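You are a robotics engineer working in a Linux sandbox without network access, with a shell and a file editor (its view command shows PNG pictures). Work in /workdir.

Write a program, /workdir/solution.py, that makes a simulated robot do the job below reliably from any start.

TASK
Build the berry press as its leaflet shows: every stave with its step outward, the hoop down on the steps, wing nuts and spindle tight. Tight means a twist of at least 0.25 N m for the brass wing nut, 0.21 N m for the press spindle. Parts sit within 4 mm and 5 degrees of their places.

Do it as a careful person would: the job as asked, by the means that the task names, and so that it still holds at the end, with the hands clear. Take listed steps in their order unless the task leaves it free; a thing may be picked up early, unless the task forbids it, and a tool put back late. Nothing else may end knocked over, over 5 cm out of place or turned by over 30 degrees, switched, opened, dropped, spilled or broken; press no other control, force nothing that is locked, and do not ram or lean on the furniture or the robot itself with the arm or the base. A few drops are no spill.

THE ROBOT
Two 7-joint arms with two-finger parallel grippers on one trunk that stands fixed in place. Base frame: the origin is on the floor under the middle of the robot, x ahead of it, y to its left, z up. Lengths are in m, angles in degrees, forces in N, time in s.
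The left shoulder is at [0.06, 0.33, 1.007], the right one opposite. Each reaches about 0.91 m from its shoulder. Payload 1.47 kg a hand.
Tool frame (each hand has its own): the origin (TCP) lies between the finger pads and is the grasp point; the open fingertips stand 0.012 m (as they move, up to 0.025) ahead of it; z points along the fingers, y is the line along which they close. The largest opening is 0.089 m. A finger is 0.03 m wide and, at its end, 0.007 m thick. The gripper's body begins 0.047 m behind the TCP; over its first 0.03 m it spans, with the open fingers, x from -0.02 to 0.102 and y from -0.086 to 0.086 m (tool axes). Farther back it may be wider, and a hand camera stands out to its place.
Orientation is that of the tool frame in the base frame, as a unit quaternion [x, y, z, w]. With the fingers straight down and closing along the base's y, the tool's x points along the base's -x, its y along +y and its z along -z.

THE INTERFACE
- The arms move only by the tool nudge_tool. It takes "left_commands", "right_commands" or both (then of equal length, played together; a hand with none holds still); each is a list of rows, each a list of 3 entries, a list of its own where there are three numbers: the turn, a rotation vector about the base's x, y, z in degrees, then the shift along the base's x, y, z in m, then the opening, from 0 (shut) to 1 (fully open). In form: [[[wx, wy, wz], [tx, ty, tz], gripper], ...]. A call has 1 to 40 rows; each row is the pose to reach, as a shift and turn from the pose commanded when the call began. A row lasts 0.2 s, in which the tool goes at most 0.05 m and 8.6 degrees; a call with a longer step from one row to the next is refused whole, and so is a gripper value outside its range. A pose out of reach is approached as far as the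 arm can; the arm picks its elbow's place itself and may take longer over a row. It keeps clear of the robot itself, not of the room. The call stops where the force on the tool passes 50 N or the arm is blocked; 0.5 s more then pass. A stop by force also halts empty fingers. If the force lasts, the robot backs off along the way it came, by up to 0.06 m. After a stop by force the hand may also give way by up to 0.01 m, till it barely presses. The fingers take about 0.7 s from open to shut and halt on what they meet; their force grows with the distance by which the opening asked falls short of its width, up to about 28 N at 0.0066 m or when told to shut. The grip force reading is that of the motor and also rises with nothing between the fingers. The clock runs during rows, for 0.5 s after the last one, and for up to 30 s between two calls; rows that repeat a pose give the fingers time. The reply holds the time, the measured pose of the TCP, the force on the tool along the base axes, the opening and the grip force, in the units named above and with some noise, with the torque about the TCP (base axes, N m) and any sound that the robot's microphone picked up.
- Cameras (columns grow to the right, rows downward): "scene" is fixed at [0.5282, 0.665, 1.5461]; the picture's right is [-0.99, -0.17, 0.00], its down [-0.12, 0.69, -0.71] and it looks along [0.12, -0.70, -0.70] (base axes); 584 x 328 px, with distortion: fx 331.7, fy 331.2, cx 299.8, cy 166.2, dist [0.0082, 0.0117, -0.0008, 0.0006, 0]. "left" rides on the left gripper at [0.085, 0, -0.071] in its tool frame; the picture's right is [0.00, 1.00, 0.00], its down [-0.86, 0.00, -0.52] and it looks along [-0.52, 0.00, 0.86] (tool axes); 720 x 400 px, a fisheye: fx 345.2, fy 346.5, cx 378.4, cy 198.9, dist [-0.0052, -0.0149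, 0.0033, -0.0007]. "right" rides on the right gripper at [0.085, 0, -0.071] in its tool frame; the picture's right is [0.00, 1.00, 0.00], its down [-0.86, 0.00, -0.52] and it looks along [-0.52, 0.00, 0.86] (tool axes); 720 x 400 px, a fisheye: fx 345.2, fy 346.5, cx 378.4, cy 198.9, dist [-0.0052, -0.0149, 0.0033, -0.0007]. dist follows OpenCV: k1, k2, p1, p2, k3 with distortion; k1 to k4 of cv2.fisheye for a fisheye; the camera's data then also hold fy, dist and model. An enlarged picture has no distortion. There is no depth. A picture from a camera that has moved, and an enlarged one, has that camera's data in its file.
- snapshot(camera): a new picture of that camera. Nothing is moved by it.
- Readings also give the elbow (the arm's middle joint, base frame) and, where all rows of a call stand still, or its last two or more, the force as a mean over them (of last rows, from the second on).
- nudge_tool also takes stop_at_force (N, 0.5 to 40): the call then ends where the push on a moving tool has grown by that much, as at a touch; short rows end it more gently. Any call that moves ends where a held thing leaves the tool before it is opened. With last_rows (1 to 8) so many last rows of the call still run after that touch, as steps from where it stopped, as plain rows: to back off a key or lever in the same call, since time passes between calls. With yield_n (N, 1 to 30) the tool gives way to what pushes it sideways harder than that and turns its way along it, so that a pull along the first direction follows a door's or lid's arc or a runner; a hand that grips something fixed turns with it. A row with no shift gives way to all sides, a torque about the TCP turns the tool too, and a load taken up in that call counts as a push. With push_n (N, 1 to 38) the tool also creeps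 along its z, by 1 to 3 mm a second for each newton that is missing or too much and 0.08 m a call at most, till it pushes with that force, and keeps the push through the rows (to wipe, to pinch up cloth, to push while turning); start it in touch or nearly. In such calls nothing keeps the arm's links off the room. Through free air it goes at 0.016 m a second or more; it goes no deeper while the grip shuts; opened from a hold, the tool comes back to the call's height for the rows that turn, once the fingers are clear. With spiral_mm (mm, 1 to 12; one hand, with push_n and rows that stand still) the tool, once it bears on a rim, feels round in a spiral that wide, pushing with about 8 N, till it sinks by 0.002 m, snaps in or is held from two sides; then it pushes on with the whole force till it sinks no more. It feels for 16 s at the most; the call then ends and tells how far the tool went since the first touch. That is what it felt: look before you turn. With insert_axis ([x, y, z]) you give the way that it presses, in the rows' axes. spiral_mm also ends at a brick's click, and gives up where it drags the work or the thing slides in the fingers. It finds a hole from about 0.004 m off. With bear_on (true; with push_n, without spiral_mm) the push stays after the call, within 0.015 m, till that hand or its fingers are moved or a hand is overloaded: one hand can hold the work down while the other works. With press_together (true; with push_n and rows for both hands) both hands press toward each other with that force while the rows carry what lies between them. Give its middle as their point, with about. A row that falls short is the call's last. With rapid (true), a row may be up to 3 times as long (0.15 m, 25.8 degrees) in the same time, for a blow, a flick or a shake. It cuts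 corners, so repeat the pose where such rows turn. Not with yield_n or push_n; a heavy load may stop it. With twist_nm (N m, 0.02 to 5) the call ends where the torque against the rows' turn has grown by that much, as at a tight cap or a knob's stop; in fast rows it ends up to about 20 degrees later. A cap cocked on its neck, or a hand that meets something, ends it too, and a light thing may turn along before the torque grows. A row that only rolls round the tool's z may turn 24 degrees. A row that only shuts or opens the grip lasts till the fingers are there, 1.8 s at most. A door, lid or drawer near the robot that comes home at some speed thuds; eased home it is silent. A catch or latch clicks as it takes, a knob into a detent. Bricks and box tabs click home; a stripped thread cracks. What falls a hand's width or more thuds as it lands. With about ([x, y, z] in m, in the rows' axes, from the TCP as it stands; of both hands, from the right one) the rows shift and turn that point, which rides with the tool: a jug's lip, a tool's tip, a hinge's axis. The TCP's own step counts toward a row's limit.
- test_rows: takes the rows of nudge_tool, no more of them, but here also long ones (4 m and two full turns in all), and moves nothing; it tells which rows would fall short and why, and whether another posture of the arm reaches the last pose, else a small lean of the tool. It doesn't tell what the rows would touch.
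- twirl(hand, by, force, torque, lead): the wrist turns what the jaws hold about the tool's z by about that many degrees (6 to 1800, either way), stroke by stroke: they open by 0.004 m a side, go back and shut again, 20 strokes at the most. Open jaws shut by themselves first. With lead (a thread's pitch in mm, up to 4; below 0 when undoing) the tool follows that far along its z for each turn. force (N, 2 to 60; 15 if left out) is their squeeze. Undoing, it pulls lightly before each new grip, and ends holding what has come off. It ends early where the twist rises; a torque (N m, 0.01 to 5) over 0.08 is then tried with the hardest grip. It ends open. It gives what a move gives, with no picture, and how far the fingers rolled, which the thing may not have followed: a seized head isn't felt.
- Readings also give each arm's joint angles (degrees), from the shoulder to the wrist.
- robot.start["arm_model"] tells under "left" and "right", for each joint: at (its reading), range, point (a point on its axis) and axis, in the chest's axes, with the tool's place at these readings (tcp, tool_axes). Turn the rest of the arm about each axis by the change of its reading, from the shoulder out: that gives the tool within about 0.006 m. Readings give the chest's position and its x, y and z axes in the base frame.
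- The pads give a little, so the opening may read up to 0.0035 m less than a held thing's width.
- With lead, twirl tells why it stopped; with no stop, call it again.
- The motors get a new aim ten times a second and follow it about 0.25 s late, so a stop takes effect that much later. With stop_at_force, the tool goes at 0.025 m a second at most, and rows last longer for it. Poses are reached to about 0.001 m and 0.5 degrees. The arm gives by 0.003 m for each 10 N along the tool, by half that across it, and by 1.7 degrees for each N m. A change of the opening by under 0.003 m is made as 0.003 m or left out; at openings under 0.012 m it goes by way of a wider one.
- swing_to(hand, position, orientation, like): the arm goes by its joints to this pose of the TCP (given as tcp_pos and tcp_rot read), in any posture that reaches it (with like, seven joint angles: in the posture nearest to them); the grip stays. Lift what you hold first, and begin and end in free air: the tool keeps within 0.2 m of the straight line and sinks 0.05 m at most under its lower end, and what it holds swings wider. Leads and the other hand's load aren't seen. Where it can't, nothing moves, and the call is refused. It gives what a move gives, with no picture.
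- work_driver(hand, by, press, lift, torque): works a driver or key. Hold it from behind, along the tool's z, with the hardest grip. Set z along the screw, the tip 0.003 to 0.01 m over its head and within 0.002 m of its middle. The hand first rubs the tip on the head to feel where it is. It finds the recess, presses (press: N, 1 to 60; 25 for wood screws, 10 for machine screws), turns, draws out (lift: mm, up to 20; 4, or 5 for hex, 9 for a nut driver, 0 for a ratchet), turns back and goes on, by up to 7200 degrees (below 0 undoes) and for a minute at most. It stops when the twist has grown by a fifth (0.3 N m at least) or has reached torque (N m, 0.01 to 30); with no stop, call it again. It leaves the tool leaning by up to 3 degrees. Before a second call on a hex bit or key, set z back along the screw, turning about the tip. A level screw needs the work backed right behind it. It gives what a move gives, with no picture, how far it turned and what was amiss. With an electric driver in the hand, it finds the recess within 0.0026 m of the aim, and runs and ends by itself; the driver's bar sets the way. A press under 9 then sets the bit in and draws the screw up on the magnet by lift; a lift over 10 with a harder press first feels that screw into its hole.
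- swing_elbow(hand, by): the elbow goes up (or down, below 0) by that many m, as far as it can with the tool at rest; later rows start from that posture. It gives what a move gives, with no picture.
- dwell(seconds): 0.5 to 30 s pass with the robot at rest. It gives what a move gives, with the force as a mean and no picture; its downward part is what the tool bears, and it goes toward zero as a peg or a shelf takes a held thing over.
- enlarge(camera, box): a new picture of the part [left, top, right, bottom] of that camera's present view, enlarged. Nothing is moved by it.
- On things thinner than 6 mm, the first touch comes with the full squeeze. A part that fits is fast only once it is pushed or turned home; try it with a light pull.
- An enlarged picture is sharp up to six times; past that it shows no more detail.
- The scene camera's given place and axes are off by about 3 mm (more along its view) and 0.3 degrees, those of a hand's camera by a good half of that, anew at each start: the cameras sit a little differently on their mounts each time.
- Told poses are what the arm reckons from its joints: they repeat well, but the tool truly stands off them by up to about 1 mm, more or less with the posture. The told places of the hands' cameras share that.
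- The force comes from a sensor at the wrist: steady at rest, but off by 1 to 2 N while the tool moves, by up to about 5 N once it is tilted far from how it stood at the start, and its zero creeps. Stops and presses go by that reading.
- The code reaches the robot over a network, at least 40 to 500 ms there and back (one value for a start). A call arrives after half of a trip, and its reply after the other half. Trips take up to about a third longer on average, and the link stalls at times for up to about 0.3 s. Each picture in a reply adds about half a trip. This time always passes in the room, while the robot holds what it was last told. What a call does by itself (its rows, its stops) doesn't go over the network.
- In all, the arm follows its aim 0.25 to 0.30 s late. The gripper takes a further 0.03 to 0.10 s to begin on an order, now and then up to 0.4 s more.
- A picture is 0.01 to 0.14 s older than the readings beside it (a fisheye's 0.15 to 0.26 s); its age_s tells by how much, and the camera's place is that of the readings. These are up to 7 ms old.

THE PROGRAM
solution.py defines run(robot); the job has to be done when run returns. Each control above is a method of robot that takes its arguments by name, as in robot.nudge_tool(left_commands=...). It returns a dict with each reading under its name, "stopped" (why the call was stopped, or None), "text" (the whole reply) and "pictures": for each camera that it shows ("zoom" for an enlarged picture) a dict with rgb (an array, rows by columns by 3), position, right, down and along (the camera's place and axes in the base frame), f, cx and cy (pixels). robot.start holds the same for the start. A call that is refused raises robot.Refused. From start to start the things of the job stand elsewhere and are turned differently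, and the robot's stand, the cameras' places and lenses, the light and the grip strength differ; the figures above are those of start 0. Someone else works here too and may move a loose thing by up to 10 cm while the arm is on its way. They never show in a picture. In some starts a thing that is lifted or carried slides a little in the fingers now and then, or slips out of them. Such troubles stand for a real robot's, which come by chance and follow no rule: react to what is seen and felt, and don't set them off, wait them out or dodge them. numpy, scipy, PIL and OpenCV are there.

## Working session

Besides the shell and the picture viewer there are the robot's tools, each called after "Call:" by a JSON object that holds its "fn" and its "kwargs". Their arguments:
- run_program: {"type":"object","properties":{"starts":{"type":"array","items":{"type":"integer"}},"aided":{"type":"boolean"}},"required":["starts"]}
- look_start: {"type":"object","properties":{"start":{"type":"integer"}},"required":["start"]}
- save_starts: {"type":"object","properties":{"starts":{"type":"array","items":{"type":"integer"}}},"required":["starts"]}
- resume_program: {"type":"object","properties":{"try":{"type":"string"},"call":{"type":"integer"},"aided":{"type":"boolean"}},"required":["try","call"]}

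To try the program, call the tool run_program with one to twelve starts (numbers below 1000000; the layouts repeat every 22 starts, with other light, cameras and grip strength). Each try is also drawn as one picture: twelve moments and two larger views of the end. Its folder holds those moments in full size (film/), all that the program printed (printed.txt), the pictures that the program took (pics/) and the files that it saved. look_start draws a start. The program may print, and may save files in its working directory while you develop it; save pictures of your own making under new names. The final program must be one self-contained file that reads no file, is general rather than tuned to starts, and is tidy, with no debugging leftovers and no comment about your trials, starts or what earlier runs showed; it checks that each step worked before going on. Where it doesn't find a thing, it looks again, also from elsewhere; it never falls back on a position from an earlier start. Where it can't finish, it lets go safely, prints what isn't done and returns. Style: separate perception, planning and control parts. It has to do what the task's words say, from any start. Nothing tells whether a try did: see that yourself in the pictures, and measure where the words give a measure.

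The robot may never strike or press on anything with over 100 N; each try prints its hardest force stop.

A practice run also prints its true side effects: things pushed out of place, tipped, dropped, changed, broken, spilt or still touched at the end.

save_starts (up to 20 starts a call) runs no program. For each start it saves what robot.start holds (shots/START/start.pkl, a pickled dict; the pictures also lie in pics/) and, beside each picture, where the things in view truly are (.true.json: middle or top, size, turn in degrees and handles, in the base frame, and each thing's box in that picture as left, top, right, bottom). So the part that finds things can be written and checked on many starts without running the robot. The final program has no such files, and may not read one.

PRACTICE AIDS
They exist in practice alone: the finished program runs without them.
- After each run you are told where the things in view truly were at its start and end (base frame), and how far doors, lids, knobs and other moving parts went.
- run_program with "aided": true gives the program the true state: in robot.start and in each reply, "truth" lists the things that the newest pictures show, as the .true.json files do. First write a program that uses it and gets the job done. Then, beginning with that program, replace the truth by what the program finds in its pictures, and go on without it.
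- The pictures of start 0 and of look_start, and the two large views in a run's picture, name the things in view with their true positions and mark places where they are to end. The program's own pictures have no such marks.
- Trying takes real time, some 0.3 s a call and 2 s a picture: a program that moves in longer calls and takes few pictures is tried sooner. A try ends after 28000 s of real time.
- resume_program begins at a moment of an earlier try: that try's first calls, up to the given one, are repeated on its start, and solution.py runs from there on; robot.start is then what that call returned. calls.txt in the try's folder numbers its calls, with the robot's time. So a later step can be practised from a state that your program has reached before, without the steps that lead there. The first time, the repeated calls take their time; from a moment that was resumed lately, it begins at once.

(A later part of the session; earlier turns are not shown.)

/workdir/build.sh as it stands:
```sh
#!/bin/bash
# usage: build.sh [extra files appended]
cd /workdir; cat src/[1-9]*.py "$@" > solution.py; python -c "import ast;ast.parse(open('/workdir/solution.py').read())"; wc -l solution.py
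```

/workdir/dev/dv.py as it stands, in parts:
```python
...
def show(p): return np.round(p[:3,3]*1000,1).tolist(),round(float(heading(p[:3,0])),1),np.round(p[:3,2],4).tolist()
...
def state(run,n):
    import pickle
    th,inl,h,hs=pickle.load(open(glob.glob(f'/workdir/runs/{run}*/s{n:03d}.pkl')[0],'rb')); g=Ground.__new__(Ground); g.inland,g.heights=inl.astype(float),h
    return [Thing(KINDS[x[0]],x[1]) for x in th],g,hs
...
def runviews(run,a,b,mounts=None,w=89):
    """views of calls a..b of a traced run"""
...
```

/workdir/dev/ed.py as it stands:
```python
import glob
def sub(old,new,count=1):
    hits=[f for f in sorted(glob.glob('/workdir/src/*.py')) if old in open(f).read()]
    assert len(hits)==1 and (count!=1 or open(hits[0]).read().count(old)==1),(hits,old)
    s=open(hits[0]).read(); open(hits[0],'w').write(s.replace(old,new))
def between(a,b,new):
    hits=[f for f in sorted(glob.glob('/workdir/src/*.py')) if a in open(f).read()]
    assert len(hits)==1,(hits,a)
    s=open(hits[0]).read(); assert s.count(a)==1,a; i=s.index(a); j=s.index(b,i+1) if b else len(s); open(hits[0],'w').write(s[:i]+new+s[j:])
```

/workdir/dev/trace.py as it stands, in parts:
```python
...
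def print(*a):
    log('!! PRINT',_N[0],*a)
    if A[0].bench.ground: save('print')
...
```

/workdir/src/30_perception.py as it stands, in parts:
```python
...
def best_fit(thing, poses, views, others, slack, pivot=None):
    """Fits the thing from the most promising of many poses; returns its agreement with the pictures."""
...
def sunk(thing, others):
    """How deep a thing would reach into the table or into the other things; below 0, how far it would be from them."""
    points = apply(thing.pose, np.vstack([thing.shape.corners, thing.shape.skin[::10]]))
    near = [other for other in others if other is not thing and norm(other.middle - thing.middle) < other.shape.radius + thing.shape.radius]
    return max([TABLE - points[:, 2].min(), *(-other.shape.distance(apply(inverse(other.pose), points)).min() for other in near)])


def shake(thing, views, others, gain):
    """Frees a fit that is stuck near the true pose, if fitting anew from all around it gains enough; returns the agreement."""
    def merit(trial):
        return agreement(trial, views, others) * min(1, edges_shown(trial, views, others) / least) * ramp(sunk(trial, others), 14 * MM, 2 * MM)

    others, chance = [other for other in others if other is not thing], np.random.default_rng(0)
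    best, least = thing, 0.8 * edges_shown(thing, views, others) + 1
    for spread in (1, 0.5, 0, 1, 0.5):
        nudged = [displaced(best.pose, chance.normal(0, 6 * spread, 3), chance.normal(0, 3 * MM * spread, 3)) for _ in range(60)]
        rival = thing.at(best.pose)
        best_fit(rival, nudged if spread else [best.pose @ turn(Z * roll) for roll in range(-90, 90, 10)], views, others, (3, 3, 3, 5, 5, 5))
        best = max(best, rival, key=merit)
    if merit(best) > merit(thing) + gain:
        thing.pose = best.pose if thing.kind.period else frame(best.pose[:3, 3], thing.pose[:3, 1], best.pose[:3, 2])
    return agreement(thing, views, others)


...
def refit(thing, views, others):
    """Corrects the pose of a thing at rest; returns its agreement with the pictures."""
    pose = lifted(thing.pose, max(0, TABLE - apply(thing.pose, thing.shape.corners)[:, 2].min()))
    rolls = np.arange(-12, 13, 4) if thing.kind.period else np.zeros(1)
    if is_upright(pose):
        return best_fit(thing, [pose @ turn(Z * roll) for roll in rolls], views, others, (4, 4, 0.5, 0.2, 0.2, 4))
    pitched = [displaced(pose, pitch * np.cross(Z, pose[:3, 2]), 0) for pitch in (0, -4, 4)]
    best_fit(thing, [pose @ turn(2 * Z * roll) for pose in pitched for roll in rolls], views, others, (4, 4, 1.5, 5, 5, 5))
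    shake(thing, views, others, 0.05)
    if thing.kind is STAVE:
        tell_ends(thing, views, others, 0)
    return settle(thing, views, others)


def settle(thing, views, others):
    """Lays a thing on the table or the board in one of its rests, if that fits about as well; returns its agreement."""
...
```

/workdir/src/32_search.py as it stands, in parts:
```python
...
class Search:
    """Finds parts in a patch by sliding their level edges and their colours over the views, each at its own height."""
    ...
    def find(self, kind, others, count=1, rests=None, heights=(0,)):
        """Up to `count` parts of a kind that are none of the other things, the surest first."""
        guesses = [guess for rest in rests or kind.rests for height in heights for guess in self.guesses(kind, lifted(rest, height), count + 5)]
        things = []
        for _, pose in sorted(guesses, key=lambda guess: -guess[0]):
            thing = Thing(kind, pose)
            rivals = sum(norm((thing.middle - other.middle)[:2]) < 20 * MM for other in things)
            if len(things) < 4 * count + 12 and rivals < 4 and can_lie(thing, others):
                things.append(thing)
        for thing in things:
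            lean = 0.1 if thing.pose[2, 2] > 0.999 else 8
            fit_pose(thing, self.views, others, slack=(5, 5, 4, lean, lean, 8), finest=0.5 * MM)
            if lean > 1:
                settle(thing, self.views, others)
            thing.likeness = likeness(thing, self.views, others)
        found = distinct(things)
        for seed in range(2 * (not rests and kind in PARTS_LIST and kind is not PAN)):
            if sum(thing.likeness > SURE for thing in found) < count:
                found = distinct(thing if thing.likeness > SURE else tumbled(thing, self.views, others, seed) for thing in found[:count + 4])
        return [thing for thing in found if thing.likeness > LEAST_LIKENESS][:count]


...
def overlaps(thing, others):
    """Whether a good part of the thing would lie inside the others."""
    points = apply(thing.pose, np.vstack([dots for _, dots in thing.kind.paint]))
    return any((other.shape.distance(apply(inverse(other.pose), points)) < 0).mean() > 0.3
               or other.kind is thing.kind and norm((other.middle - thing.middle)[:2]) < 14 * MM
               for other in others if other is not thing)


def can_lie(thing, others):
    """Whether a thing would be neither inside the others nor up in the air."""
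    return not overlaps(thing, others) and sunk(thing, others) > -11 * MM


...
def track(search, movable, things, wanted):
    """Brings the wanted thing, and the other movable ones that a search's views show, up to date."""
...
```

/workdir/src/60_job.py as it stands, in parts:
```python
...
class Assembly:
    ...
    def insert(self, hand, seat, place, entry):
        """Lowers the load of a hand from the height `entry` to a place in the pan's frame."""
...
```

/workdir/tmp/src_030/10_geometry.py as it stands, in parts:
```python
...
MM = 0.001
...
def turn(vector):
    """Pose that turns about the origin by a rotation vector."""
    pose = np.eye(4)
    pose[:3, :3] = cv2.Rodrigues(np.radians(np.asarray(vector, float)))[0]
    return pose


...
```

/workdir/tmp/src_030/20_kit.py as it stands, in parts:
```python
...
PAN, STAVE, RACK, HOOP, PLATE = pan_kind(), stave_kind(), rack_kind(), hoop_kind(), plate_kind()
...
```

```bash
cd /workdir && cat > tmp/e8.py <<'EOF'
import sys; sys.path.insert(0,'dev')
from ed import *
sub('''        return best_fit(thing, [pose @ turn(Z * roll) for roll in rolls], views, others, (4, 4, 0.5, 0.2, 0.2, 4))
''','''        score = best_fit(thing, [pose @ turn(Z * roll) for roll in rolls], views, others, (4, 4, 0.5, 0.2, 0.2, 4))
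        return settle(thing, views, others) if floats(thing, others) else score
''')
sub('''def shake(thing, views, others, gain):''','''def floats(thing, others, gap=2 * MM):
    return sunk(thing, others) < -gap


def shake(thing, views, others, gain):''')
sub('''            if lean > 1:
                settle(''','''            if lean > 1 or floats(thing, others):
                settle(''')
sub('''return not overlaps(thing, others) and sunk(thing, others) > -11 * MM''','''return not overlaps(thing, others) and not floats(thing, others, 11 * MM)''')
EOF
python tmp/e8.py && cat > tmp/t1.py <<'EOF'
import sys; sys.path.insert(0,'dev')
from dv import *
th,g,hs=state('030_start146',261)
vs=runviews('030_start146',262,265)
print(len(vs))
hoop=[t for t in th if t.kind is HOOP][0]
place=hoop.middle
t0=time.time()
s=Search(vs,place-.27,place+.27,g)
track(s,[hoop],th,hoop)
print(show(hoop.pose),hoop.likeness,time.time()-t0)
EOF
OMP_NUM_THREADS=1 python tmp/t1.py
```

```text
2
([844.1, 205.8, 739.9], 8.3, [-0.0011, 0.0007, 1.0]) 0.7420818079555386 3.348925828933716
```

```bash
cd /workdir && cat src/42_planner.py; ls dev tmp | head -150 | tr '\n' ' '
```

```text
class Relief:
    """The heights of everything on the table, grown by a series of margins (in millimetres)."""

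    PATCH = Patch((0.3, -0.75), (1.1, 0.65), MM)
    MARGINS = (0, 1, 2, 3, 5, 8, 12, 20)

    def __init__(self, ground, things):
        self.ground = ground
        heights = cv2.resize(ground.heights.astype(np.float32), self.PATCH.size[::-1], interpolation=cv2.INTER_NEAREST)
        for thing in things:
            points = apply(thing.pose, thing.shape.skin)
            np.maximum.at(heights, self.PATCH.cells(points), points[:, 2].astype(np.float32))
        self.levels = {0: heights}
        for less, margin in zip(self.MARGINS, self.MARGINS[1:]):
            heights = cv2.dilate(heights, disc(margin - less))
            self.levels[margin] = heights + 0.5 * MM + (margin - 0.5) * MM * ramp(heights - TABLE, 0.012, 0.06)

    def rise(self, points, margin):
        """How far the points have to rise to be clear by the margin."""
        return (self.levels[margin][self.PATCH.cells(points)] - points[:, 2]).max()

    def clearance(self, points):
        """The widest margin by which the points are clear; 0 if they are not."""
        cells, heights = np.ravel_multi_index(self.PATCH.cells(points), self.PATCH.size), points[:, 2]
        for margin in self.MARGINS[:0:-1]:
            within = self.levels[margin].take(cells) > heights
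            if not within.any():
                return margin
            cells, heights = cells[within], heights[within]
        return 0


@functools.cache
def hand_points(width, opening):
    """Points on the gripper, in the tool frame, as it goes between two openings."""
    return np.vstack([gripper_shape(round(opening / MM)).skin, gripper_shape(round(width / MM)).points])


def load_points(shape, hold):
    """Points on a held part, in the tool frame, with room for it to slide in the fingers."""
    points = apply(hold, shape.skin[::3])
    return np.vstack([points, points - 12 * MM * hold[:3, 2]])


def forearm_points(posture):
    """Points under the wrist and the forearm."""
    return np.vstack([circle(0.045, -0.05, 8) + point for point in np.linspace(posture.wrist, posture.elbow, 6)[:4]])


def is_sound(shape, hold, width):
    """Whether both pads, and nothing else of the hand, meet a part at an opening."""
    points = apply(hold, shape.skin)
    x, y, z = points.T
    y = y[(np.abs(x) < 14 * MM) & (z < fingertip(width) - 1.5 * MM) & (np.abs(y) < width / 2 + 2 * MM)]
    return len(y) > 0 and np.ptp(y) > width - 2.5 * MM and not gripper_shape(round(width / MM) + 2).contains(points)


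HOVER = 25 * MM
Grasp = collections.namedtuple("Grasp", "tool width opening")
Transfer = collections.namedtuple("Transfer", "cost arm grasp start end approach retreat")


class GraspPlanner:
    """Chooses the arm and the grasp with which a part gets from where it is to one of the poses where it should be."""

    DEPTHS = ((9, 0), (14, 0.3), (5, 0.8), (2, 3))
    OFFSETS = ((0, 0), (-5, 0.6), (5, 0.6), (-9, 1.6), (9, 1.6))
    GAPS = ((14, 0), (7, 1.2))
    STEEPEST_PICK, STEEPEST_PUT = 65, 100
    LEAST_CROWDING = 0.3
    VIEWING = 0.06

    def __init__(self, relief, arms, kind, entry, grips=None):
        """`entry` is the height from which the part is lowered."""
        self.relief, self.arms, self.kind, self.entry = relief, arms, kind, entry
        self.grips = grips or kind.grips
        choices = itertools.product(self.DEPTHS, self.OFFSETS, self.GAPS)
        self.variants = sorted((sum(cost for _, cost in choice), *(size * MM for size, _ in choice)) for choice in choices)

    def best(self, starts, ends, shunned=()):
        """The cheapest transfer, or None. Tool poses near the `shunned` ones cost extra."""
        best = Transfer(np.inf, *[None] * 6)
        starts = [start @ twin for start in starts for twin in self.kind.twins]
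        for grip in self.grips:
            if grip.cost + 3 * self.LEAST_CROWDING < best.cost:
                best = self._improved(best, self._approaches(grip, starts, ends), grip.width, shunned)
        return best if best.arm else None

    def _improved(self, best, approaches, width, shunned):
        for cost, arm, basis, picks, puts in sorted(approaches, key=lambda a: a[3][0][0] + a[4][0][0]):
            for extra, depth, offset, gap in self.variants:
                spare = best.cost - cost - extra
                if picks[0][0] + puts[0][0] + 2 * self.LEAST_CROWDING >= spare:
                    break
                grasp = Grasp(basis @ shift([offset, 0, depth - fingertip(width)]), width, width + gap)
                pick_cost, pick = self._roomiest(grasp, picks, spare - puts[0][0], shunned)
                put_cost, put = self._roomiest(grasp, puts, spare - pick_cost, shunned) if pick is not None else (0, None)
                approach = None if put is None else self._way_out(arm, grasp, pick, self.VIEWING)
                retreat = None if approach is None else self._way_out(arm, grasp, put, self.entry)
                if retreat is not None:
                    best = Transfer(cost + extra + pick_cost + put_cost, arm, grasp, pick, put, approach, retreat)
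        return best

    def best_end(self, arm, grasp, ends):
        """The best of the poses in which to leave a part that is already held, or None."""
        tilts = [(angle_between(pose[:3, :3] @ grasp.tool[:3, 2], -Z), pose) for pose in ends]
        options = [(tilt, pose) for tilt, pose in tilts if tilt < self.STEEPEST_PUT]
        return self._roomiest(grasp, self._stances(arm, grasp.tool, options, self.entry), np.inf, ())[1]

    def _approaches(self, grip, starts, ends):
        point, line, width, cost = grip
        for sign, angle in itertools.product((1, -1), np.arange(0, 360, 7.5)):
            basis = frame(point, sign * line, apply(turn(line * angle), -Y if abs(line[2]) > 0.9 else -Z))
            upper = [[(angle_between(pose[:3, :3] @ basis[:3, 2], -Z), pose) for pose in poses
                      if -pose[2, :3] @ basis[:3, 2] > np.cos(np.radians(limit)) and abs(pose[2, :3] @ line) < 0.45]
                     for poses, limit in ((starts, self.STEEPEST_PICK), (ends, self.STEEPEST_PUT))]
            usual = basis @ shift(Z * (self.DEPTHS[0][0] * MM - fingertip(width)))
            for arm in self.arms if all(upper) else ():
                picks = self._stances(arm, usual, upper[0], self.VIEWING)
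                puts = picks and self._stances(arm, usual, upper[1], self.entry)
                if puts:
                    yield cost, arm, basis, picks, puts

    def _stances(self, arm, hold, options, rise):
        """Those of the part's poses at which the arm can hold it this way, with their costs, the cheapest first."""
        stances = []
        for tilt, pose in options:
            tool = pose @ hold
            low = arm.posture(tool)
            high = low and arm.posture(lifted(tool, rise), low.joints[6])
            if high and self.relief.rise(forearm_points(low), 20) < 0:
                stances.append(((tilt / 40) ** 2 + 0.5 * max(low.strain, high.strain), pose))
        return sorted(stances, key=lambda stance: stance[0])

    def _roomiest(self, grasp, stances, limit, shunned):
        best = None
        for cost, pose in stances:
            if cost + self.LEAST_CROWDING >= limit:
                break
            tool = pose @ grasp.tool
            room = self.relief.clearance(apply(tool, hand_points(grasp.width, grasp.opening)))
            cost += 6 / room + sum(apart(tool, other) < 0.03 and norm(tool - other) < 0.3 for other in shunned) if room else np.inf
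            if cost < limit:
                limit, best = cost, pose
        return limit, best

    def _way_out(self, arm, grasp, pose, rise):
        """The shift, in the tool frame, by which the open hand gets clear of the part; None if the grasp is not sound."""
        tool = pose @ grasp.tool
        if not (arm.posture(tool) and arm.posture(lifted(tool, rise)) and is_sound(self.kind.shape, inverse(grasp.tool), grasp.width)):
            return None
        own = hand_points(grasp.width, grasp.opening)
        for direction in (tool[2, :3], -Z):
            steps = [tool @ shift(direction * length) for length in np.linspace(0, self.VIEWING, 5)]
            if arm.posture(steps[-1]) and not any(self._touches(step, grasp.opening, pose) or self.relief.rise(apply(step, own), 1) > 0 for step in steps):
                points = np.vstack([hand_points(grasp.width, grasp.width), load_points(self.kind.shape, inverse(grasp.tool))])
                free = self.kind is PAN or RoutePlanner(self.relief, arm, points).can_leave(lifted(tool, rise))
                return shift(direction * self.VIEWING) if free else None
        return None

    def _touches(self, tool, opening, pose):
        return gripper_shape(round(opening / MM)).contains(apply(inverse(tool) @ pose, self.kind.shape.skin))


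def sweep(start, end, laps):
    """Poses from one tool pose to another that swing and roll the tool separately; `laps` adds full rolls."""
    def parts(pose):
        swing = unit(np.cross(-Z, pose[:3, 2])) * angle_between(-Z, pose[:3, 2])
        return np.array([*pose[:3, 3], *swing, heading((turn(-swing) @ pose)[:3, 0])])

    first, change = parts(start), parts(end) - parts(start)
    change[6] = wrapped(change[6]) + 360 * laps
    count = int(max(norm(change[:3]) / 0.04, norm(change[3:]) / 7)) + 1
    blends = first + np.linspace(0, 1, count + 1)[1:, None] * change
    return [shift(blend[:3]) @ turn(blend[3:6]) @ tool_pose(Z * 0, blend[6]) for blend in blends]


class RoutePlanner:
    """Finds a way for a hand: up, across over everything, and down."""

    MARGINS = ((20, 12), (12, 5), (8, 2))

    def __init__(self, relief, arm, points):
        """`points` lie on the hand and on what it holds, in the tool frame."""
        self.relief, self.arm, self.points = relief, arm, points

    def best(self, start, end, roll):
        """Poses that lead from one tool pose, with the last joint at `roll`, to another; None if there is no way."""
        goal = self.arm.posture(end)
        if goal is None:
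            return None
        rooms = [self.relief.clearance(apply(pose, self.points)) for pose in (start, end)]
        for (margin, tightest), inward, rise in itertools.product(self.MARGINS, (0, 0.05, 0.12), np.arange(0, 0.33, 0.015)):
            height = max(start[2, 3], end[2, 3]) + rise
            up, down = self._climb(start, height, inward), self._climb(end, height, inward)[::-1]
            for across in sorted((sweep(up[-1], down[0], laps) for laps in (-1, 0, 1)), key=len)[:2]:
                legs = ([up[-1], *across], margin), (up, min(tightest, rooms[0])), (down, min(tightest, rooms[1]))
                if all(self._clear(*leg) for leg in legs) and abs(self._final_roll(up[1:] + across + down, roll) - goal.joints[6]) < 45:
                    return up[1:] + across + down[1:]
        return None

    def split(self, route):
        """A route divided into the part that is well clear of everything, and the tight end of it."""
        tail = [route[-1]]
        for count in range(len(route) - 1, 0, -1):
            for pose in interpolate(route[count], route[count - 1], 0.005):
                if self.relief.rise(apply(tail[-1], self.points), 12) <= 0:
                    return [*route[:count], tail[-1]], [*route[count:]] * (len(tail) > 1)
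                tail.append(pose)
        return route[:1], route[1:]

    def way_up(self, pose):
        return self._climb(pose, pose[2, 3] + max(0, self.relief.rise(apply(pose, self.points), 12)) + 0.03, 0)

    def can_leave(self, pose):
        return self._clear(self.way_up(pose), min(3, self.relief.clearance(apply(pose, self.points))))

    def _climb(self, pose, height, inward):
        """The corners of a way up that leans toward the shoulder where the arm would get too short."""
        corners, depth = [pose], pose[2, 3] - apply(pose, self.points)[:, 2].min()
        for level in np.linspace(pose[2, 3], height, int((height - pose[2, 3]) / 0.02) + 2)[1:]:
            lower, straight = pose, lifted(pose, level - pose[2, 3])
            pose = self.arm.leaned_into_reach(straight, depth)
            if not np.allclose(pose, straight):
                corners.append(lower)
        return [*corners, pose, shift(self.arm.inward(pose) * inward) @ pose]

    def _clear(self, poses, margin):
        steps = (pose for pair in zip(poses, poses[1:]) for pose in interpolate(*pair, 0.022, 8))
        return not margin or all(self.relief.rise(apply(pose, self.points), margin) <= 0 for pose in steps)

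    def _final_roll(self, poses, roll):
        for pose in poses:
            posture = self.arm.posture(pose, roll)
            if posture is None or self.relief.rise(forearm_points(posture), 12) > 0:
                return np.inf
            roll = posture.joints[6]
        return roll


class DragPlanner:
    """Plans how the pan, too heavy to lift, is slid to where the hands reach all of it from above.

    Drawn by a point off its middle, it swings in behind that point like a trailer.
    """

    FOOT_RADIUS = 0.1
    OUTLINE = np.vstack([circle(0.1), box((-0.126, 0.126), (-0.014, 0.014), [0])])

    def __init__(self, relief, arms, pan, staves):
        self.relief, self.arms, self.pan, self.staves = relief, arms, pan, staves

    def slid(self, pinch, pulls):
        """The poses of the pan after each of the straight pulls on a point of it."""
        lever = self.pan.pose[:3, :3] @ (pinch * [1, 1, 0])
        skew = np.radians(wrapped(heading(lever) - heading(pulls.T)))
        decay = np.exp(-norm(pulls, axis=1) * norm(lever) / (lever @ lever + self.FOOT_RADIUS ** 2))
        swings = turns(Z, np.degrees(2 * np.arctan(np.tan(skew / 2) * decay) - skew))
        poses = np.tile(self.pan.pose, (len(pulls), 1, 1))
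        poses[:, :3, :3] = swings @ self.pan.pose[:3, :3]
        poses[:, :3, 3] += lever + pulls - swings @ lever
        return poses

    def awkwardness(self, poses):
        """For each pose of the pan, how far it is from easy reach and how much its rods crowd the staves in the racks."""
        def placed(points):
            return points @ poses[:, :3, :3].transpose(0, 2, 1) + poses[:, None, :3, 3]

        def reach(points, arms):
            return np.min([norm((points - arm.shoulder)[..., :2], axis=2) for arm in arms], 0).max(1)

        rods, pockets = placed(RODS), placed(circle(POCKET_RADIUS, 0, 12))
        beyond = [reach(rods, self.arms[1:]) - 0.65, 4 * (reach(rods, self.arms) - 0.67), reach(pockets, self.arms) - 0.66]
        gaps = [norm(apply(inverse(stave.pose), rods)[..., :2] / [0.055, 0.09], axis=2) for stave in self.staves]
        inland = self.relief.ground.inland[Ground.PATCH.cells(placed(self.OUTLINE))].min(1)
        return (np.maximum(beyond, 0) ** 2).sum(0) / 0.03 ** 2 + sum(ramp(gap, 1.1, 0.7).sum(1) for gap in gaps) + 200 * ramp(inland, 0.012, 0)

    def best(self, arm):
        """A grasp and the poses through which it takes the pan; None where no pull is worth it."""
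        pulls = box(np.arange(-0.26, 0.1, 0.008), np.arange(-0.16, 0.161, 0.01), [0])
        pulls = pulls[norm(pulls, axis=1) > 0.02]
        skin = PAN.shape.skin[(PAN.shape.skin[:, 2] < 0.008) & (norm(PAN.shape.skin, axis=1) > 0.085)] + 4 * MM * Z
        limit, best = self.awkwardness(self.pan.pose[None])[0] - 1.5, None
        options = [(self.awkwardness(self.slid(grip.point, pulls)) + 2 * norm(pulls, axis=1), grip) for grip in PAN.grips]
        for costs, grip in sorted(options, key=lambda option: option[0].min()):
            for k in np.argsort(costs)[:(costs < limit).sum()]:
                way = self.slid(grip.point, np.linspace(0, pulls[k], int(norm(pulls[k]) / 0.008) + 2))
                if self.relief.rise(apply(way[-1], skin), 8) < 0 and all(self.relief.rise(apply(pose, skin), 2) < 0 for pose in way[:2:-1]):
                    transfer = GraspPlanner(self.relief, [arm], PAN, GraspPlanner.VIEWING, grips=[grip]).best([way[0]], [way[-1]])
                    if transfer and costs[k] + 0.2 * transfer.cost < limit:
                        limit, best = costs[k] + 0.2 * transfer.cost, (transfer, way)
                    break
        return best


def steady_rests(kind):
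    """The ways in which a part can safely be left on the table, the handiest first. Nuts and beams right themselves from a slant."""
    slanted = [NUT.resting(turn(X * pitch)) for pitch in (0, 25, 90, 128)]
    return {TUBE: kind.rests[::-1], SPINDLE: kind.rests[1:2], NUT: slanted, BEAM: [*BEAM.rests, BEAM.resting(turn(X * 22))]}.get(kind, kind.rests)


def unhandiness(relief, arm, spot):
    """How far a spot on the table is from an arm's easy reach, how crowded, and how near to the edge."""
    crowding = max(0, relief.rise(circle(0.03) + spot, 20)) + max(0, relief.rise(circle(0.06, 0.04) + spot, 20))
    return max(0.58, norm((spot - arm.shoulder)[:2])) + 2 * crowding + 2 * max(0, 0.1 - relief.ground.from_edge(spot))


def resting_places(part, rest, relief, arm, count, margin=12):
    """For each of some free spots, the nearest and handiest first, the poses in which a part can be left there."""
    spots = [spot for spot in Patch((0.5, -0.55), (0.88, 0.4), 0.02).points(TABLE).reshape(-1, 3) if relief.ground.from_edge(spot) > 0.035]
    skin, places = part.shape.skin[::5], {}
    for spot in sorted(spots, key=lambda spot: unhandiness(relief, arm, spot) + 0.4 * norm(spot - part.middle)):
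        if len(places) < count and all(norm(spot - other) > 3 * margin * MM for other in places):
            poses = [shift(spot - TABLE * Z) @ turn(Z * yaw) @ rest for yaw in range(0, 360, 20 if margin > 8 else 10)]
            poses = [pose for pose in poses if relief.ground.from_edge(apply(pose, part.shape.corners)) > 0 and relief.rise(apply(pose, skin), margin) < 2 * MM]
            if poses:
                places[tuple(spot)] = poses
    return list(places.values())


def plan_ferry(relief, arms, part, ends, entry, shunned):
    """A transfer to a free spot from which a part can go on to one of the ends, else just to a handier one; or None."""
    kind, fallback = part.kind, None
    arm = min(arms, key=lambda arm: norm(part.middle + ends[0][:3, 3] - 2 * arm.shoulder))
    for rest in steady_rests(kind):
        for poses in resting_places(part, rest, relief, arm, 5):
            poses = [pose for pose in poses if pose[0, 2] < 0.3 and norm(apply(pose - part.pose, kind.shape.middle)) > 0.03]
            first = GraspPlanner(relief, arms, kind, HOVER).best([part.pose], poses, shunned)
            if first and GraspPlanner(relief, arms, kind, entry).best([first.end], ends):
                return first
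            fallback = fallback or first
        if fallback:
            break
    return fallback


def gap_between(first, second):
    return first.shape.distance(apply(inverse(first.pose) @ second.pose, second.shape.skin[::10])).min()


def plan_removal(relief, arms, part, neighbour):
    """A transfer that takes a part well away from its neighbour; or None."""
    arm = min(arms, key=lambda arm: norm(part.middle - arm.shoulder))
    poses = sum(resting_places(part, steady_rests(part.kind)[0], relief, arm, 14), [])
    return GraspPlanner(relief, arms, part.kind, HOVER).best([part.pose], [pose for pose in poses if gap_between(part.at(pose), neighbour) > 0.045])


def plan_push(relief, arm, part):
    """The tool poses between which shut fingers push a part that cannot be grasped to a handier spot; or None."""
    skin, foot = apply(part.pose, part.shape.skin), np.array([*part.middle[:2], TABLE])
    touching = max(0, relief.rise(skin, 1)) + MM
    pushes = [bearing(angle) * length for angle in range(0, 360, 15) for length in (0.03, 0.06, 0.1, 0.15)]
    for push in sorted(pushes, key=lambda push: unhandiness(relief, arm, foot + push) + 20 * max(0, relief.rise(skin + push, 12))):
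        if relief.ground.from_edge(skin + push) < 0.02 or any(relief.rise(skin + step, 1) > touching for step in np.linspace(0, 1.2 * push, 20)):
            continue
        behind = unit(push) * (((skin - foot) @ unit(push)).min() - 0.016)
        for side in (1, -1):
            start = frame(foot + behind + Z * (fingertip(0) + 2 * HOVER), side * push, -Z)
            start = lifted(arm.leaned_into_reach(start, fingertip(0), 50), -2 * HOVER)
            steps = [shift(step) @ start for step in np.linspace(0, push + 0.009 * unit(push), 20)]
            rise = max(relief.rise(apply(step, hand_points(MM, MM)), 3) for step in steps) + MM
            if TABLE + rise < skin[:, 2].max() - 7 * MM and arm.posture(steps[0]) and arm.posture(lifted(steps[-1], 2 * HOVER)):
                return lifted(steps[0], rise), lifted(steps[-1], rise)
    return None


dev: allfind.py base0.py cases.py det.py dry.py dv.py ed.py keep.sh kit_parametric.py lg.sh meas.py only_drag.py only_survey.py ov.py plan.py state.py stats.py sum.py t1.py t2.py t3.py t4.py t_survey.py trace.py  tmp: W_00.pkl W_01.pkl W_02.pkl W_03.pkl W_04.pkl W_05.pkl W_06.pkl W_07.pkl W_08.pkl W_09.pkl W_10.pkl W_11.pkl W_12.pkl W_13.pkl W_14.pkl W_15.pkl W_16.pkl W_17.pkl W_18.pkl W_19.pkl W_20.pkl W_21.pkl a.py af0.txt af1.txt b.py best_held.pkl best_refit.pkl c1.py cal.py col.py col0.pkl col1.pkl col2.py d86.py d_009_start22.png d_009_start23.png d_009_start24.png d_009_start25.png d_009_start26.png d_009_start27.png d_009_start28.png d_009_start30.png d_009_start32.png d_010_start29.png d_010_start33.png d_011_start31.png d_011_start34.png d_011_start38.png det.py det0.pkl det1.pkl e1.py e2.py e3.py e4.py e5.py e6.py e7.py e8.py f6.py g1.py g2.py g3.py hues.pkl k_019_start35.pkl k_019_start36.pkl k_019_start39.pkl k_019_start40.pkl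 k_020_start44.pkl k_020_start45.pkl k_020_start46.pkl k_020_start47.pkl k_020_start48.pkl k_020_start49.pkl k_020_start50.pkl k_020_start51.pkl k_020_start52.pkl k_020_start53.pkl k_020_start54.pkl k_020_start55.pkl m.png m1.png m2.png m3.png mountsFalse.pkl mountsTrue.pkl o0.txt o1.txt prof.py sc0.png sc1.png src_022 src_023 src_025 src_028 src_030 state.py t1.py t10.py t11.py t2.py t3.py t4.py t5.py t6.py t7.py t8.py t9.py todo.py w_009_start22.pkl w_009_start23.pkl w_009_start24.pkl w_009_start25.pkl w_009_start26.pkl w_009_start27.pkl w_009_start28.pkl w_009_start30.pkl w_009_start32.pkl w_010_start29.pkl w_010_start33.pkl w_011_start31.pkl x.py 
```

```bash
cd /workdir && ./build.sh dev/trace.py && rm -rf tmp/src_031 && cp -r src tmp/src_031 && df -h /workdir | tail -1 && OMP_NUM_THREADS=1 python -c "
import solution"
```

```text
2386 solution.py
/dev/vda        252G  8.7G   73G  11% /
```

Call:
{"fn": "run_program", "kwargs": {"starts": [156,163,167,170,171,172,173,174,175], "aided": true}}

```text
start 156: the program ran to its end; ended at 1232 s after 549 calls; force stops 0; side effects: none; picture: runs/031_start156/film.png
truly, at the start (base frame, m): berry press pan middle [0.736, 0.065, 0.825], turned -89.0 degrees; oak stave middle [0.591, 0.374, 0.8], turned -11.0 degrees; oak stave middle [0.581, 0.327, 0.8], turned -11.0 degrees; oak stave middle [0.572, 0.28, 0.8], turned -11.0 degrees; oak stave middle [0.646, 0.363, 0.8], turned -11.0 degrees; oak stave middle [0.636, 0.316, 0.8], turned -11.0 degrees; oak stave middle [0.627, 0.269, 0.8], turned -11.0 degrees; oak stave middle [0.562, -0.137, 0.8], turned -180.0 degrees; oak stave middle [0.562, -0.185, 0.8], turned -180.0 degrees; oak stave middle [0.562, -0.233, 0.8], turned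 -180.0 degrees; oak stave middle [0.618, -0.137, 0.8], turned -180.0 degrees; oak stave middle [0.618, -0.185, 0.8], turned -180.0 degrees; oak stave middle [0.618, -0.233, 0.8], turned -180.0 degrees; steel hoop middle [0.784, 0.323, 0.748], turned 77.0 degrees; round pressing plate middle [0.768, -0.144, 0.766], turned -93.0 degrees; oak cross beam middle [0.557, 0.086, 0.754], turned -76.0 degrees
truly, at the end (base frame, m): berry press pan middle [0.595, 0.037, 0.825], turned -58.0 degrees; oak stave middle [0.669, 0.063, 0.808], turned -73.0 degrees; oak stave middle [0.535, 0.057, 0.808], turned 77.0 degrees; oak stave middle [0.618, 0.11, 0.808], turned -13.0 degrees; oak stave middle [0.552, 0.089, 0.808], turned 47.0 degrees; oak stave middle [0.582, 0.108, 0.808], turned 17.0 degrees; oak stave middle [0.649, 0.093, 0.808], turned -43.0 degrees; oak stave middle [0.67, 0.026, 0.808], turned -103.0 degrees; oak stave middle [0.623, -0.024, 0.808], turned -163.0 degrees; oak stave middle [0.556, -0.009, 0.808], turned 137.0 degrees; oak stave middle [0.537, 0.021, 0.808], turned 107.0 degrees; oak stave middle [0.653, -0.005, 0.808], turned -133.0 degrees; oak stave middle [0.587, -0.026, 0.808], turned 167.0 degrees; steel hoop middle [0.602, 0.042, 0.847], turned 25.0 degrees; round pressing plate middle [0.602, 0.042, 0.782], turned 14.0 degrees; oak cross beam middle [0.603, 0.041, 0.884], turned -58.0 degrees

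start 163: the program ran to its end; ended at 1375 s after 551 calls; force stops 0; side effects: none; picture: runs/031_start163/film.png
truly, at the start (base frame, m): berry press pan middle [0.705, 0.022, 0.825], turned -89.0 degrees; oak stave middle [0.548, 0.296, 0.8], turned -2.0 degrees; oak stave middle [0.546, 0.248, 0.8], turned -2.0 degrees; oak stave middle [0.545, 0.2, 0.8], turned -2.0 degrees; oak stave middle [0.604, 0.294, 0.8], turned -2.0 degrees; oak stave middle [0.602, 0.246, 0.8], turned -2.0 degrees; oak stave middle [0.601, 0.198, 0.8], turned -2.0 degrees; oak stave middle [0.565, -0.188, 0.8], turned -172.0 degrees; oak stave middle [0.572, -0.236, 0.8], turned -172.0 degrees; oak stave middle [0.578, -0.283, 0.8], turned -172.0 degrees; oak stave middle [0.621, -0.18, 0.8], turned -172.0 degrees; oak stave middle [0.627, -0.228, 0.8], turned -172.0 degrees; oak stave middle [0.634, -0.275, 0.8], turned -172.0 degrees; steel hoop middle [0.727, 0.28, 0.748], turned 2.0 degrees; round pressing plate middle [0.772, -0.196, 0.766], turned -92.0 degrees; oak cross beam middle [0.542, 0.018, 0.754], turned -89.0 degrees
truly, at the end (base frame, m): berry press pan middle [0.638, -0.047, 0.825], turned -63.0 degrees; oak stave middle [0.595, -0.088, 0.808], turned 132.0 degrees; oak stave middle [0.6, 0.009, 0.808], turned 42.0 degrees; oak stave middle [0.668, 0.024, 0.808], turned -18.0 degrees; oak stave middle [0.581, -0.021, 0.808], turned 72.0 degrees; oak stave middle [0.633, 0.025, 0.808], turned 12.0 degrees; oak stave middle [0.698, 0.004, 0.808], turned -48.0 degrees; oak stave middle [0.714, -0.028, 0.808], turned -79.0 degrees; oak stave middle [0.693, -0.094, 0.808], turned -138.0 degrees; oak stave middle [0.625, -0.108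, 0.808], turned 162.0 degrees; oak stave middle [0.579, -0.057, 0.808], turned 101.0 degrees; oak stave middle [0.712, -0.064, 0.808], turned -108.0 degrees; oak stave middle [0.661, -0.11, 0.808], turned -168.0 degrees; steel hoop middle [0.647, -0.042, 0.847], turned -9.0 degrees; round pressing plate middle [0.647, -0.042, 0.782], turned -75.0 degrees; oak cross beam middle [0.646, -0.043, 0.884], turned -63.0 degrees

start 167: the program ran to its end; ended at 1391 s after 550 calls; force stops 0; side effects: none; picture: runs/031_start167/film.png
truly, at the start (base frame, m): berry press pan middle [0.766, 0.088, 0.825], turned -89.0 degrees; oak stave middle [0.574, 0.384, 0.8], turned -15.0 degrees; oak stave middle [0.561, 0.338, 0.8], turned -15.0 degrees; oak stave middle [0.549, 0.291, 0.8], turned -15.0 degrees; oak stave middle [0.628, 0.369, 0.8], turned -15.0 degrees; oak stave middle [0.615, 0.323, 0.8], turned -15.0 degrees; oak stave middle [0.603, 0.276, 0.8], turned -15.0 degrees; oak stave middle [0.561, -0.114, 0.8], turned -179.0 degrees; oak stave middle [0.561, -0.162, 0.8], turned -179.0 degrees; oak stave middle [0.562, -0.21, 0.8], turned -179.0 degrees; oak stave middle [0.617, -0.113, 0.8], turned -179.0 degrees; oak stave middle [0.617, -0.161, 0.8], turned -179.0 degrees; oak stave middle [0.618, -0.209, 0.8], turned -179.0 degrees; steel hoop middle [0.757, 0.366, 0.748], turned 95.0 degrees; round pressing plate middle [0.751, -0.152, 0.766], turned 12.0 degrees; oak cross beam middle [0.607, 0.083, 0.754], turned -87.0 degrees
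truly, at the end (base frame, m): berry press pan middle [0.594, 0.065, 0.825], turned -59.0 degrees; oak stave middle [0.668, 0.088, 0.808], turned -74.0 degrees; oak stave middle [0.552, 0.119, 0.808], turned 45.0 degrees; oak stave middle [0.619, 0.137, 0.808], turned -14.0 degrees; oak stave middle [0.535, 0.087, 0.808], turned 75.0 degrees; oak stave middle [0.583, 0.137, 0.808], turned 16.0 degrees; oak stave middle [0.651, 0.119, 0.808], turned -45.0 degrees; oak stave middle [0.669, 0.052, 0.808], turned -104.0 degrees; oak stave middle [0.62, 0.003, 0.808], turned -164.0 degrees; oak stave middle [0.554, 0.02, 0.808], turned 136.0 degrees; oak stave middle [0.535, 0.051, 0.808], turned 106.0 degrees; oak stave middle [0.651, 0.022, 0.808], turned -134.0 degrees; oak stave middle [0.585, 0.003, 0.808], turned 165.0 degrees; steel hoop middle [0.601, 0.07, 0.847], turned 97.0 degrees; round pressing plate middle [0.602, 0.071, 0.782], turned 17.0 degrees; oak cross beam middle [0.602, 0.069, 0.884], turned -60.0 degrees

start 170: the program ran to its end; ended at 1281 s after 565 calls; force stops 0; side effects: none; picture: runs/031_start170/film.png
truly, at the start (base frame, m): berry press pan middle [0.752, -0.051, 0.825], turned 8.0 degrees; oak stave middle [0.562, 0.239, 0.8], turned -5.0 degrees; oak stave middle [0.558, 0.192, 0.8], turned -5.0 degrees; oak stave middle [0.553, 0.144, 0.8], turned -5.0 degrees; oak stave middle [0.618, 0.234, 0.8], turned -5.0 degrees; oak stave middle [0.614, 0.186, 0.8], turned -5.0 degrees; oak stave middle [0.609, 0.139, 0.8], turned -5.0 degrees; oak stave middle [0.558, -0.226, 0.8], turned -174.0 degrees; oak stave middle [0.563, -0.274, 0.8], turned -174.0 degrees; oak stave middle [0.569, -0.321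, 0.8], turned -174.0 degrees; oak stave middle [0.613, -0.22, 0.8], turned -174.0 degrees; oak stave middle [0.619, -0.268, 0.8], turned -174.0 degrees; oak stave middle [0.624, -0.315, 0.8], turned -174.0 degrees; steel hoop middle [0.838, 0.233, 0.748], turned 173.0 degrees; round pressing plate middle [0.751, -0.266, 0.766], turned -84.0 degrees; oak cross beam middle [0.544, -0.047, 0.754], turned -91.0 degrees
truly, at the end (base frame, m): berry press pan middle [0.603, -0.091, 0.825], turned -40.0 degrees; oak stave middle [0.678, -0.078, 0.808], turned -85.0 degrees; oak stave middle [0.546, -0.055, 0.808], turned 65.0 degrees; oak stave middle [0.603, -0.015, 0.808], turned 5.0 degrees; oak stave middle [0.666, -0.044, 0.808], turned -55.0 degrees; oak stave middle [0.569, -0.027, 0.808], turned 35.0 degrees; oak stave middle [0.638, -0.021, 0.808], turned -25.0 degrees; oak stave middle [0.552, -0.124, 0.808], turned 125.0 degrees; oak stave middle [0.648, -0.141, 0.808], turned -145.0 degrees; oak stave middle [0.58, -0.146, 0.808], turned 155.0 degrees; oak stave middle [0.54, -0.09, 0.808], turned 95.0 degrees; oak stave middle [0.671, -0.113, 0.808], turned -115.0 degrees; oak stave middle [0.615, -0.153, 0.808], turned -175.0 degrees; steel hoop middle [0.61, -0.084, 0.847], turned 158.0 degrees; round pressing plate middle [0.609, -0.085, 0.782], turned -98.0 degrees; oak cross beam middle [0.609, -0.085, 0.884], turned -40.0 degrees

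start 171: the program ran to its end; ended at 1255 s after 580 calls; force stops 0; side effects: none; picture: runs/031_start171/film.png
truly, at the start (base frame, m): berry press pan middle [0.744, 0.105, 0.825], turned -99.0 degrees; oak stave middle [0.598, 0.405, 0.8], turned -2.0 degrees; oak stave middle [0.597, 0.357, 0.8], turned -2.0 degrees; oak stave middle [0.595, 0.309, 0.8], turned -2.0 degrees; oak stave middle [0.654, 0.404, 0.8], turned -2.0 degrees; oak stave middle [0.653, 0.356, 0.8], turned -2.0 degrees; oak stave middle [0.651, 0.308, 0.8], turned -2.0 degrees; oak stave middle [0.543, -0.082, 0.8], turned -179.0 degrees; oak stave middle [0.544, -0.13, 0.8], turned -179.0 degrees; oak stave middle [0.545, -0.178, 0.8], turned -179.0 degrees; oak stave middle [0.599, -0.08, 0.8], turned -179.0 degrees; oak stave middle [0.6, -0.128, 0.8], turned -179.0 degrees; oak stave middle [0.601, -0.176, 0.8], turned -179.0 degrees; steel hoop middle [0.892, 0.354, 0.748], turned 97.0 degrees; round pressing plate middle [0.773, -0.124, 0.766], turned 98.0 degrees; oak cross beam middle [0.576, 0.116, 0.754], turned -87.0 degrees
truly, at the end (base frame, m): berry press pan middle [0.601, 0.054, 0.825], turned -60.0 degrees; oak stave middle [0.542, 0.077, 0.808], turned 75.0 degrees; oak stave middle [0.591, 0.126, 0.808], turned 14.0 degrees; oak stave middle [0.658, 0.108, 0.808], turned -45.0 degrees; oak stave middle [0.676, 0.077, 0.808], turned -75.0 degrees; oak stave middle [0.56, 0.108, 0.808], turned 45.0 degrees; oak stave middle [0.627, 0.126, 0.808], turned -15.0 degrees; oak stave middle [0.676, 0.041, 0.808], turned -105.0 degrees; oak stave middle [0.627, -0.008, 0.808], turned -165.0 degrees; oak stave middle [0.561, 0.01, 0.808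], turned 135.0 degrees; oak stave middle [0.542, 0.041, 0.808], turned 105.0 degrees; oak stave middle [0.658, 0.01, 0.808], turned -135.0 degrees; oak stave middle [0.592, -0.008, 0.808], turned 165.0 degrees; steel hoop middle [0.609, 0.059, 0.847], turned 10.0 degrees; round pressing plate middle [0.609, 0.06, 0.782], turned -167.0 degrees; oak cross beam middle [0.609, 0.059, 0.884], turned -60.0 degrees

start 172: the program ran to its end; ended at 1245 s after 537 calls; force stops 0; side effects: none; picture: runs/031_start172/film.png
truly, at the start (base frame, m): berry press pan middle [0.72, 0.102, 0.825], turned -91.0 degrees; oak stave middle [0.555, 0.422, 0.8], turned -6.0 degrees; oak stave middle [0.55, 0.374, 0.8], turned -6.0 degrees; oak stave middle [0.545, 0.327, 0.8], turned -6.0 degrees; oak stave middle [0.611, 0.417, 0.8], turned -6.0 degrees; oak stave middle [0.606, 0.369, 0.8], turned -6.0 degrees; oak stave middle [0.601, 0.321, 0.8], turned -6.0 degrees; oak stave middle [0.565, -0.092, 0.8], turned 178.0 degrees; oak stave middle [0.564, -0.14, 0.8], turned 178.0 degrees; oak stave middle [0.562, -0.188, 0.8], turned 178.0 degrees; oak stave middle [0.621, -0.094, 0.8], turned 178.0 degrees; oak stave middle [0.62, -0.142, 0.8], turned 178.0 degrees; oak stave middle [0.618, -0.19, 0.8], turned 178.0 degrees; steel hoop middle [0.768, 0.359, 0.748], turned -34.0 degrees; round pressing plate middle [0.737, -0.107, 0.766], turned 176.0 degrees; oak cross beam middle [0.551, 0.099, 0.754], turned -80.0 degrees
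truly, at the end (base frame, m): berry press pan middle [0.598, 0.059, 0.825], turned -58.0 degrees; oak stave middle [0.673, 0.083, 0.808], turned -73.0 degrees; oak stave middle [0.556, 0.111, 0.808], turned 47.0 degrees; oak stave middle [0.622, 0.131, 0.808], turned -13.0 degrees; oak stave middle [0.539, 0.08, 0.808], turned 77.0 degrees; oak stave middle [0.587, 0.13, 0.808], turned 17.0 degrees; oak stave middle [0.654, 0.114, 0.808], turned -43.0 degrees; oak stave middle [0.674, 0.048, 0.808], turned -103.0 degrees; oak stave middle [0.626, -0.003, 0.808], turned -163.0 degrees; oak stave middle [0.559, 0.013, 0.808], turned 137.0 degrees; oak stave middle [0.54, 0.044, 0.808], turned 106.0 degrees; oak stave middle [0.656, 0.016, 0.808], turned -133.0 degrees; oak stave middle [0.59, -0.004, 0.808], turned 167.0 degrees; steel hoop middle [0.607, 0.064, 0.847], turned -42.0 degrees; round pressing plate middle [0.607, 0.064, 0.782], turned -173.0 degrees; oak cross beam middle [0.607, 0.063, 0.884], turned -59.0 degrees

start 173: the program ran to its end; ended at 1205 s after 541 calls; force stops 0; side effects: none; picture: runs/031_start173/film.png
truly, at the start (base frame, m): berry press pan middle [0.756, -0.013, 0.825], turned -89.0 degrees; oak stave middle [0.568, 0.296, 0.8], turned 1.0 degrees; oak stave middle [0.569, 0.248, 0.8], turned 1.0 degrees; oak stave middle [0.57, 0.2, 0.8], turned 1.0 degrees; oak stave middle [0.624, 0.297, 0.8], turned 1.0 degrees; oak stave middle [0.625, 0.249, 0.8], turned 1.0 degrees; oak stave middle [0.626, 0.201, 0.8], turned 1.0 degrees; oak stave middle [0.558, -0.188, 0.8], turned -178.0 degrees; oak stave middle [0.56, -0.236, 0.8], turned -178.0 degrees; oak stave middle [0.562, -0.284, 0.8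], turned -178.0 degrees; oak stave middle [0.614, -0.186, 0.8], turned -178.0 degrees; oak stave middle [0.616, -0.234, 0.8], turned -178.0 degrees; oak stave middle [0.618, -0.282, 0.8], turned -178.0 degrees; steel hoop middle [0.752, 0.245, 0.748], turned -93.0 degrees; round pressing plate middle [0.848, -0.227, 0.766], turned -6.0 degrees; oak cross beam middle [0.553, 0.007, 0.754], turned -83.0 degrees
truly, at the end (base frame, m): berry press pan middle [0.597, -0.056, 0.825], turned -53.0 degrees; oak stave middle [0.669, -0.024, 0.808], turned -68.0 degrees; oak stave middle [0.55, -0.008, 0.808], turned 52.0 degrees; oak stave middle [0.614, 0.018, 0.808], turned -7.0 degrees; oak stave middle [0.536, -0.042, 0.808], turned 82.0 degrees; oak stave middle [0.578, 0.013, 0.808], turned 22.0 degrees; oak stave middle [0.647, 0.004, 0.808], turned -38.0 degrees; oak stave middle [0.673, -0.06, 0.808], turned -98.0 degrees; oak stave middle [0.631, -0.115, 0.808], turned -158.0 degrees; oak stave middle [0.563, -0.105, 0.808], turned 142.0 degrees; oak stave middle [0.541, -0.077, 0.808], turned 112.0 degrees; oak stave middle [0.66, -0.093, 0.808], turned -128.0 degrees; oak stave middle [0.596, -0.119, 0.808], turned 172.0 degrees; steel hoop middle [0.604, -0.05, 0.847], turned -116.0 degrees; round pressing plate middle [0.604, -0.05, 0.782], turned 62.0 degrees; oak cross beam middle [0.605, -0.051, 0.884], turned -53.0 degrees

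start 174: the program ran to its end; ended at 1473 s after 561 calls; force stops 0; side effects: none; picture: runs/031_start174/film.png
truly, at the start (base frame, m): berry press pan middle [0.775, 0.095, 0.825], turned -87.0 degrees; oak stave middle [0.567, 0.382, 0.8], turned -7.0 degrees; oak stave middle [0.561, 0.335, 0.8], turned -7.0 degrees; oak stave middle [0.555, 0.287, 0.8], turned -7.0 degrees; oak stave middle [0.623, 0.375, 0.8], turned -7.0 degrees; oak stave middle [0.616, 0.327, 0.8], turned -7.0 degrees; oak stave middle [0.61, 0.28, 0.8], turned -7.0 degrees; oak stave middle [0.551, -0.098, 0.8], turned -179.0 degrees; oak stave middle [0.551, -0.146, 0.8], turned -179.0 degrees; oak stave middle [0.552, -0.194, 0.8], turned -179.0 degrees; oak stave middle [0.607, -0.098, 0.8], turned -179.0 degrees; oak stave middle [0.607, -0.146, 0.8], turned -179.0 degrees; oak stave middle [0.608, -0.194, 0.8], turned -179.0 degrees; steel hoop middle [0.769, 0.372, 0.748], turned -169.0 degrees; round pressing plate middle [0.815, -0.151, 0.766], turned 38.0 degrees; oak cross beam middle [0.594, 0.073, 0.754], turned -79.0 degrees
truly, at the end (base frame, m): berry press pan middle [0.595, 0.039, 0.825], turned -64.0 degrees; oak stave middle [0.672, 0.057, 0.808], turned -79.0 degrees; oak stave middle [0.558, 0.096, 0.808], turned 41.0 degrees; oak stave middle [0.626, 0.109, 0.808], turned -19.0 degrees; oak stave middle [0.538, 0.066, 0.808], turned 71.0 degrees; oak stave middle [0.591, 0.111, 0.808], turned 11.0 degrees; oak stave middle [0.656, 0.089, 0.808], turned -49.0 degrees; oak stave middle [0.669, 0.021, 0.808], turned -109.0 degrees; oak stave middle [0.617, -0.025, 0.808], turned -169.0 degrees; oak stave middle [0.551, -0.002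, 0.808], turned 131.0 degrees; oak stave middle [0.536, 0.03, 0.808], turned 101.0 degrees; oak stave middle [0.649, -0.009, 0.808], turned -139.0 degrees; oak stave middle [0.581, -0.022, 0.808], turned 161.0 degrees; steel hoop middle [0.603, 0.043, 0.847], turned 132.0 degrees; round pressing plate middle [0.604, 0.044, 0.782], turned 68.0 degrees; oak cross beam middle [0.604, 0.043, 0.884], turned -64.0 degrees

start 175: the program ran to its end; ended at 1379 s after 536 calls; force stops 0; side effects: none; picture: runs/031_start175/film.png
truly, at the start (base frame, m): berry press pan middle [0.78, 0.0, 0.825], turned -91.0 degrees; oak stave middle [0.547, 0.271, 0.8], turned 2.0 degrees; oak stave middle [0.548, 0.223, 0.8], turned 2.0 degrees; oak stave middle [0.549, 0.175, 0.8], turned 2.0 degrees; oak stave middle [0.603, 0.272, 0.8], turned 2.0 degrees; oak stave middle [0.604, 0.224, 0.8], turned 2.0 degrees; oak stave middle [0.605, 0.176, 0.8], turned 2.0 degrees; oak stave middle [0.539, -0.193, 0.8], turned -176.0 degrees; oak stave middle [0.543, -0.241, 0.8], turned -176.0 degrees; oak stave middle [0.546, -0.289, 0.8], turned -176.0 degrees; oak stave middle [0.595, -0.189, 0.8], turned -176.0 degrees; oak stave middle [0.599, -0.237, 0.8], turned -176.0 degrees; oak stave middle [0.602, -0.285, 0.8], turned -176.0 degrees; steel hoop middle [0.742, 0.267, 0.748], turned 106.0 degrees; round pressing plate middle [0.798, -0.227, 0.766], turned 148.0 degrees; oak cross beam middle [0.562, -0.018, 0.754], turned -107.0 degrees
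truly, at the end (base frame, m): berry press pan middle [0.595, -0.054, 0.825], turned -67.0 degrees; oak stave middle [0.673, -0.041, 0.808], turned -82.0 degrees; oak stave middle [0.562, 0.004, 0.808], turned 38.0 degrees; oak stave middle [0.63, 0.013, 0.808], turned -22.0 degrees; oak stave middle [0.54, -0.024, 0.808], turned 68.0 degrees; oak stave middle [0.595, 0.018, 0.808], turned 8.0 degrees; oak stave middle [0.659, -0.009, 0.808], turned -52.0 degrees; oak stave middle [0.668, -0.077, 0.808], turned -112.0 degrees; oak stave middle [0.613, -0.119, 0.808], turned -172.0 degrees; oak stave middle [0.549, -0.093, 0.808], turned 128.0 degrees; oak stave middle [0.535, -0.06, 0.808], turned 98.0 degrees; oak stave middle [0.646, -0.105, 0.808], turned -142.0 degrees; oak stave middle [0.578, -0.115, 0.808], turned 158.0 degrees; steel hoop middle [0.604, -0.052, 0.847], turned 76.0 degrees; round pressing plate middle [0.605, -0.05, 0.782], turned -131.0 degrees; oak cross beam middle [0.604, -0.051, 0.884], turned -67.0 degrees
```

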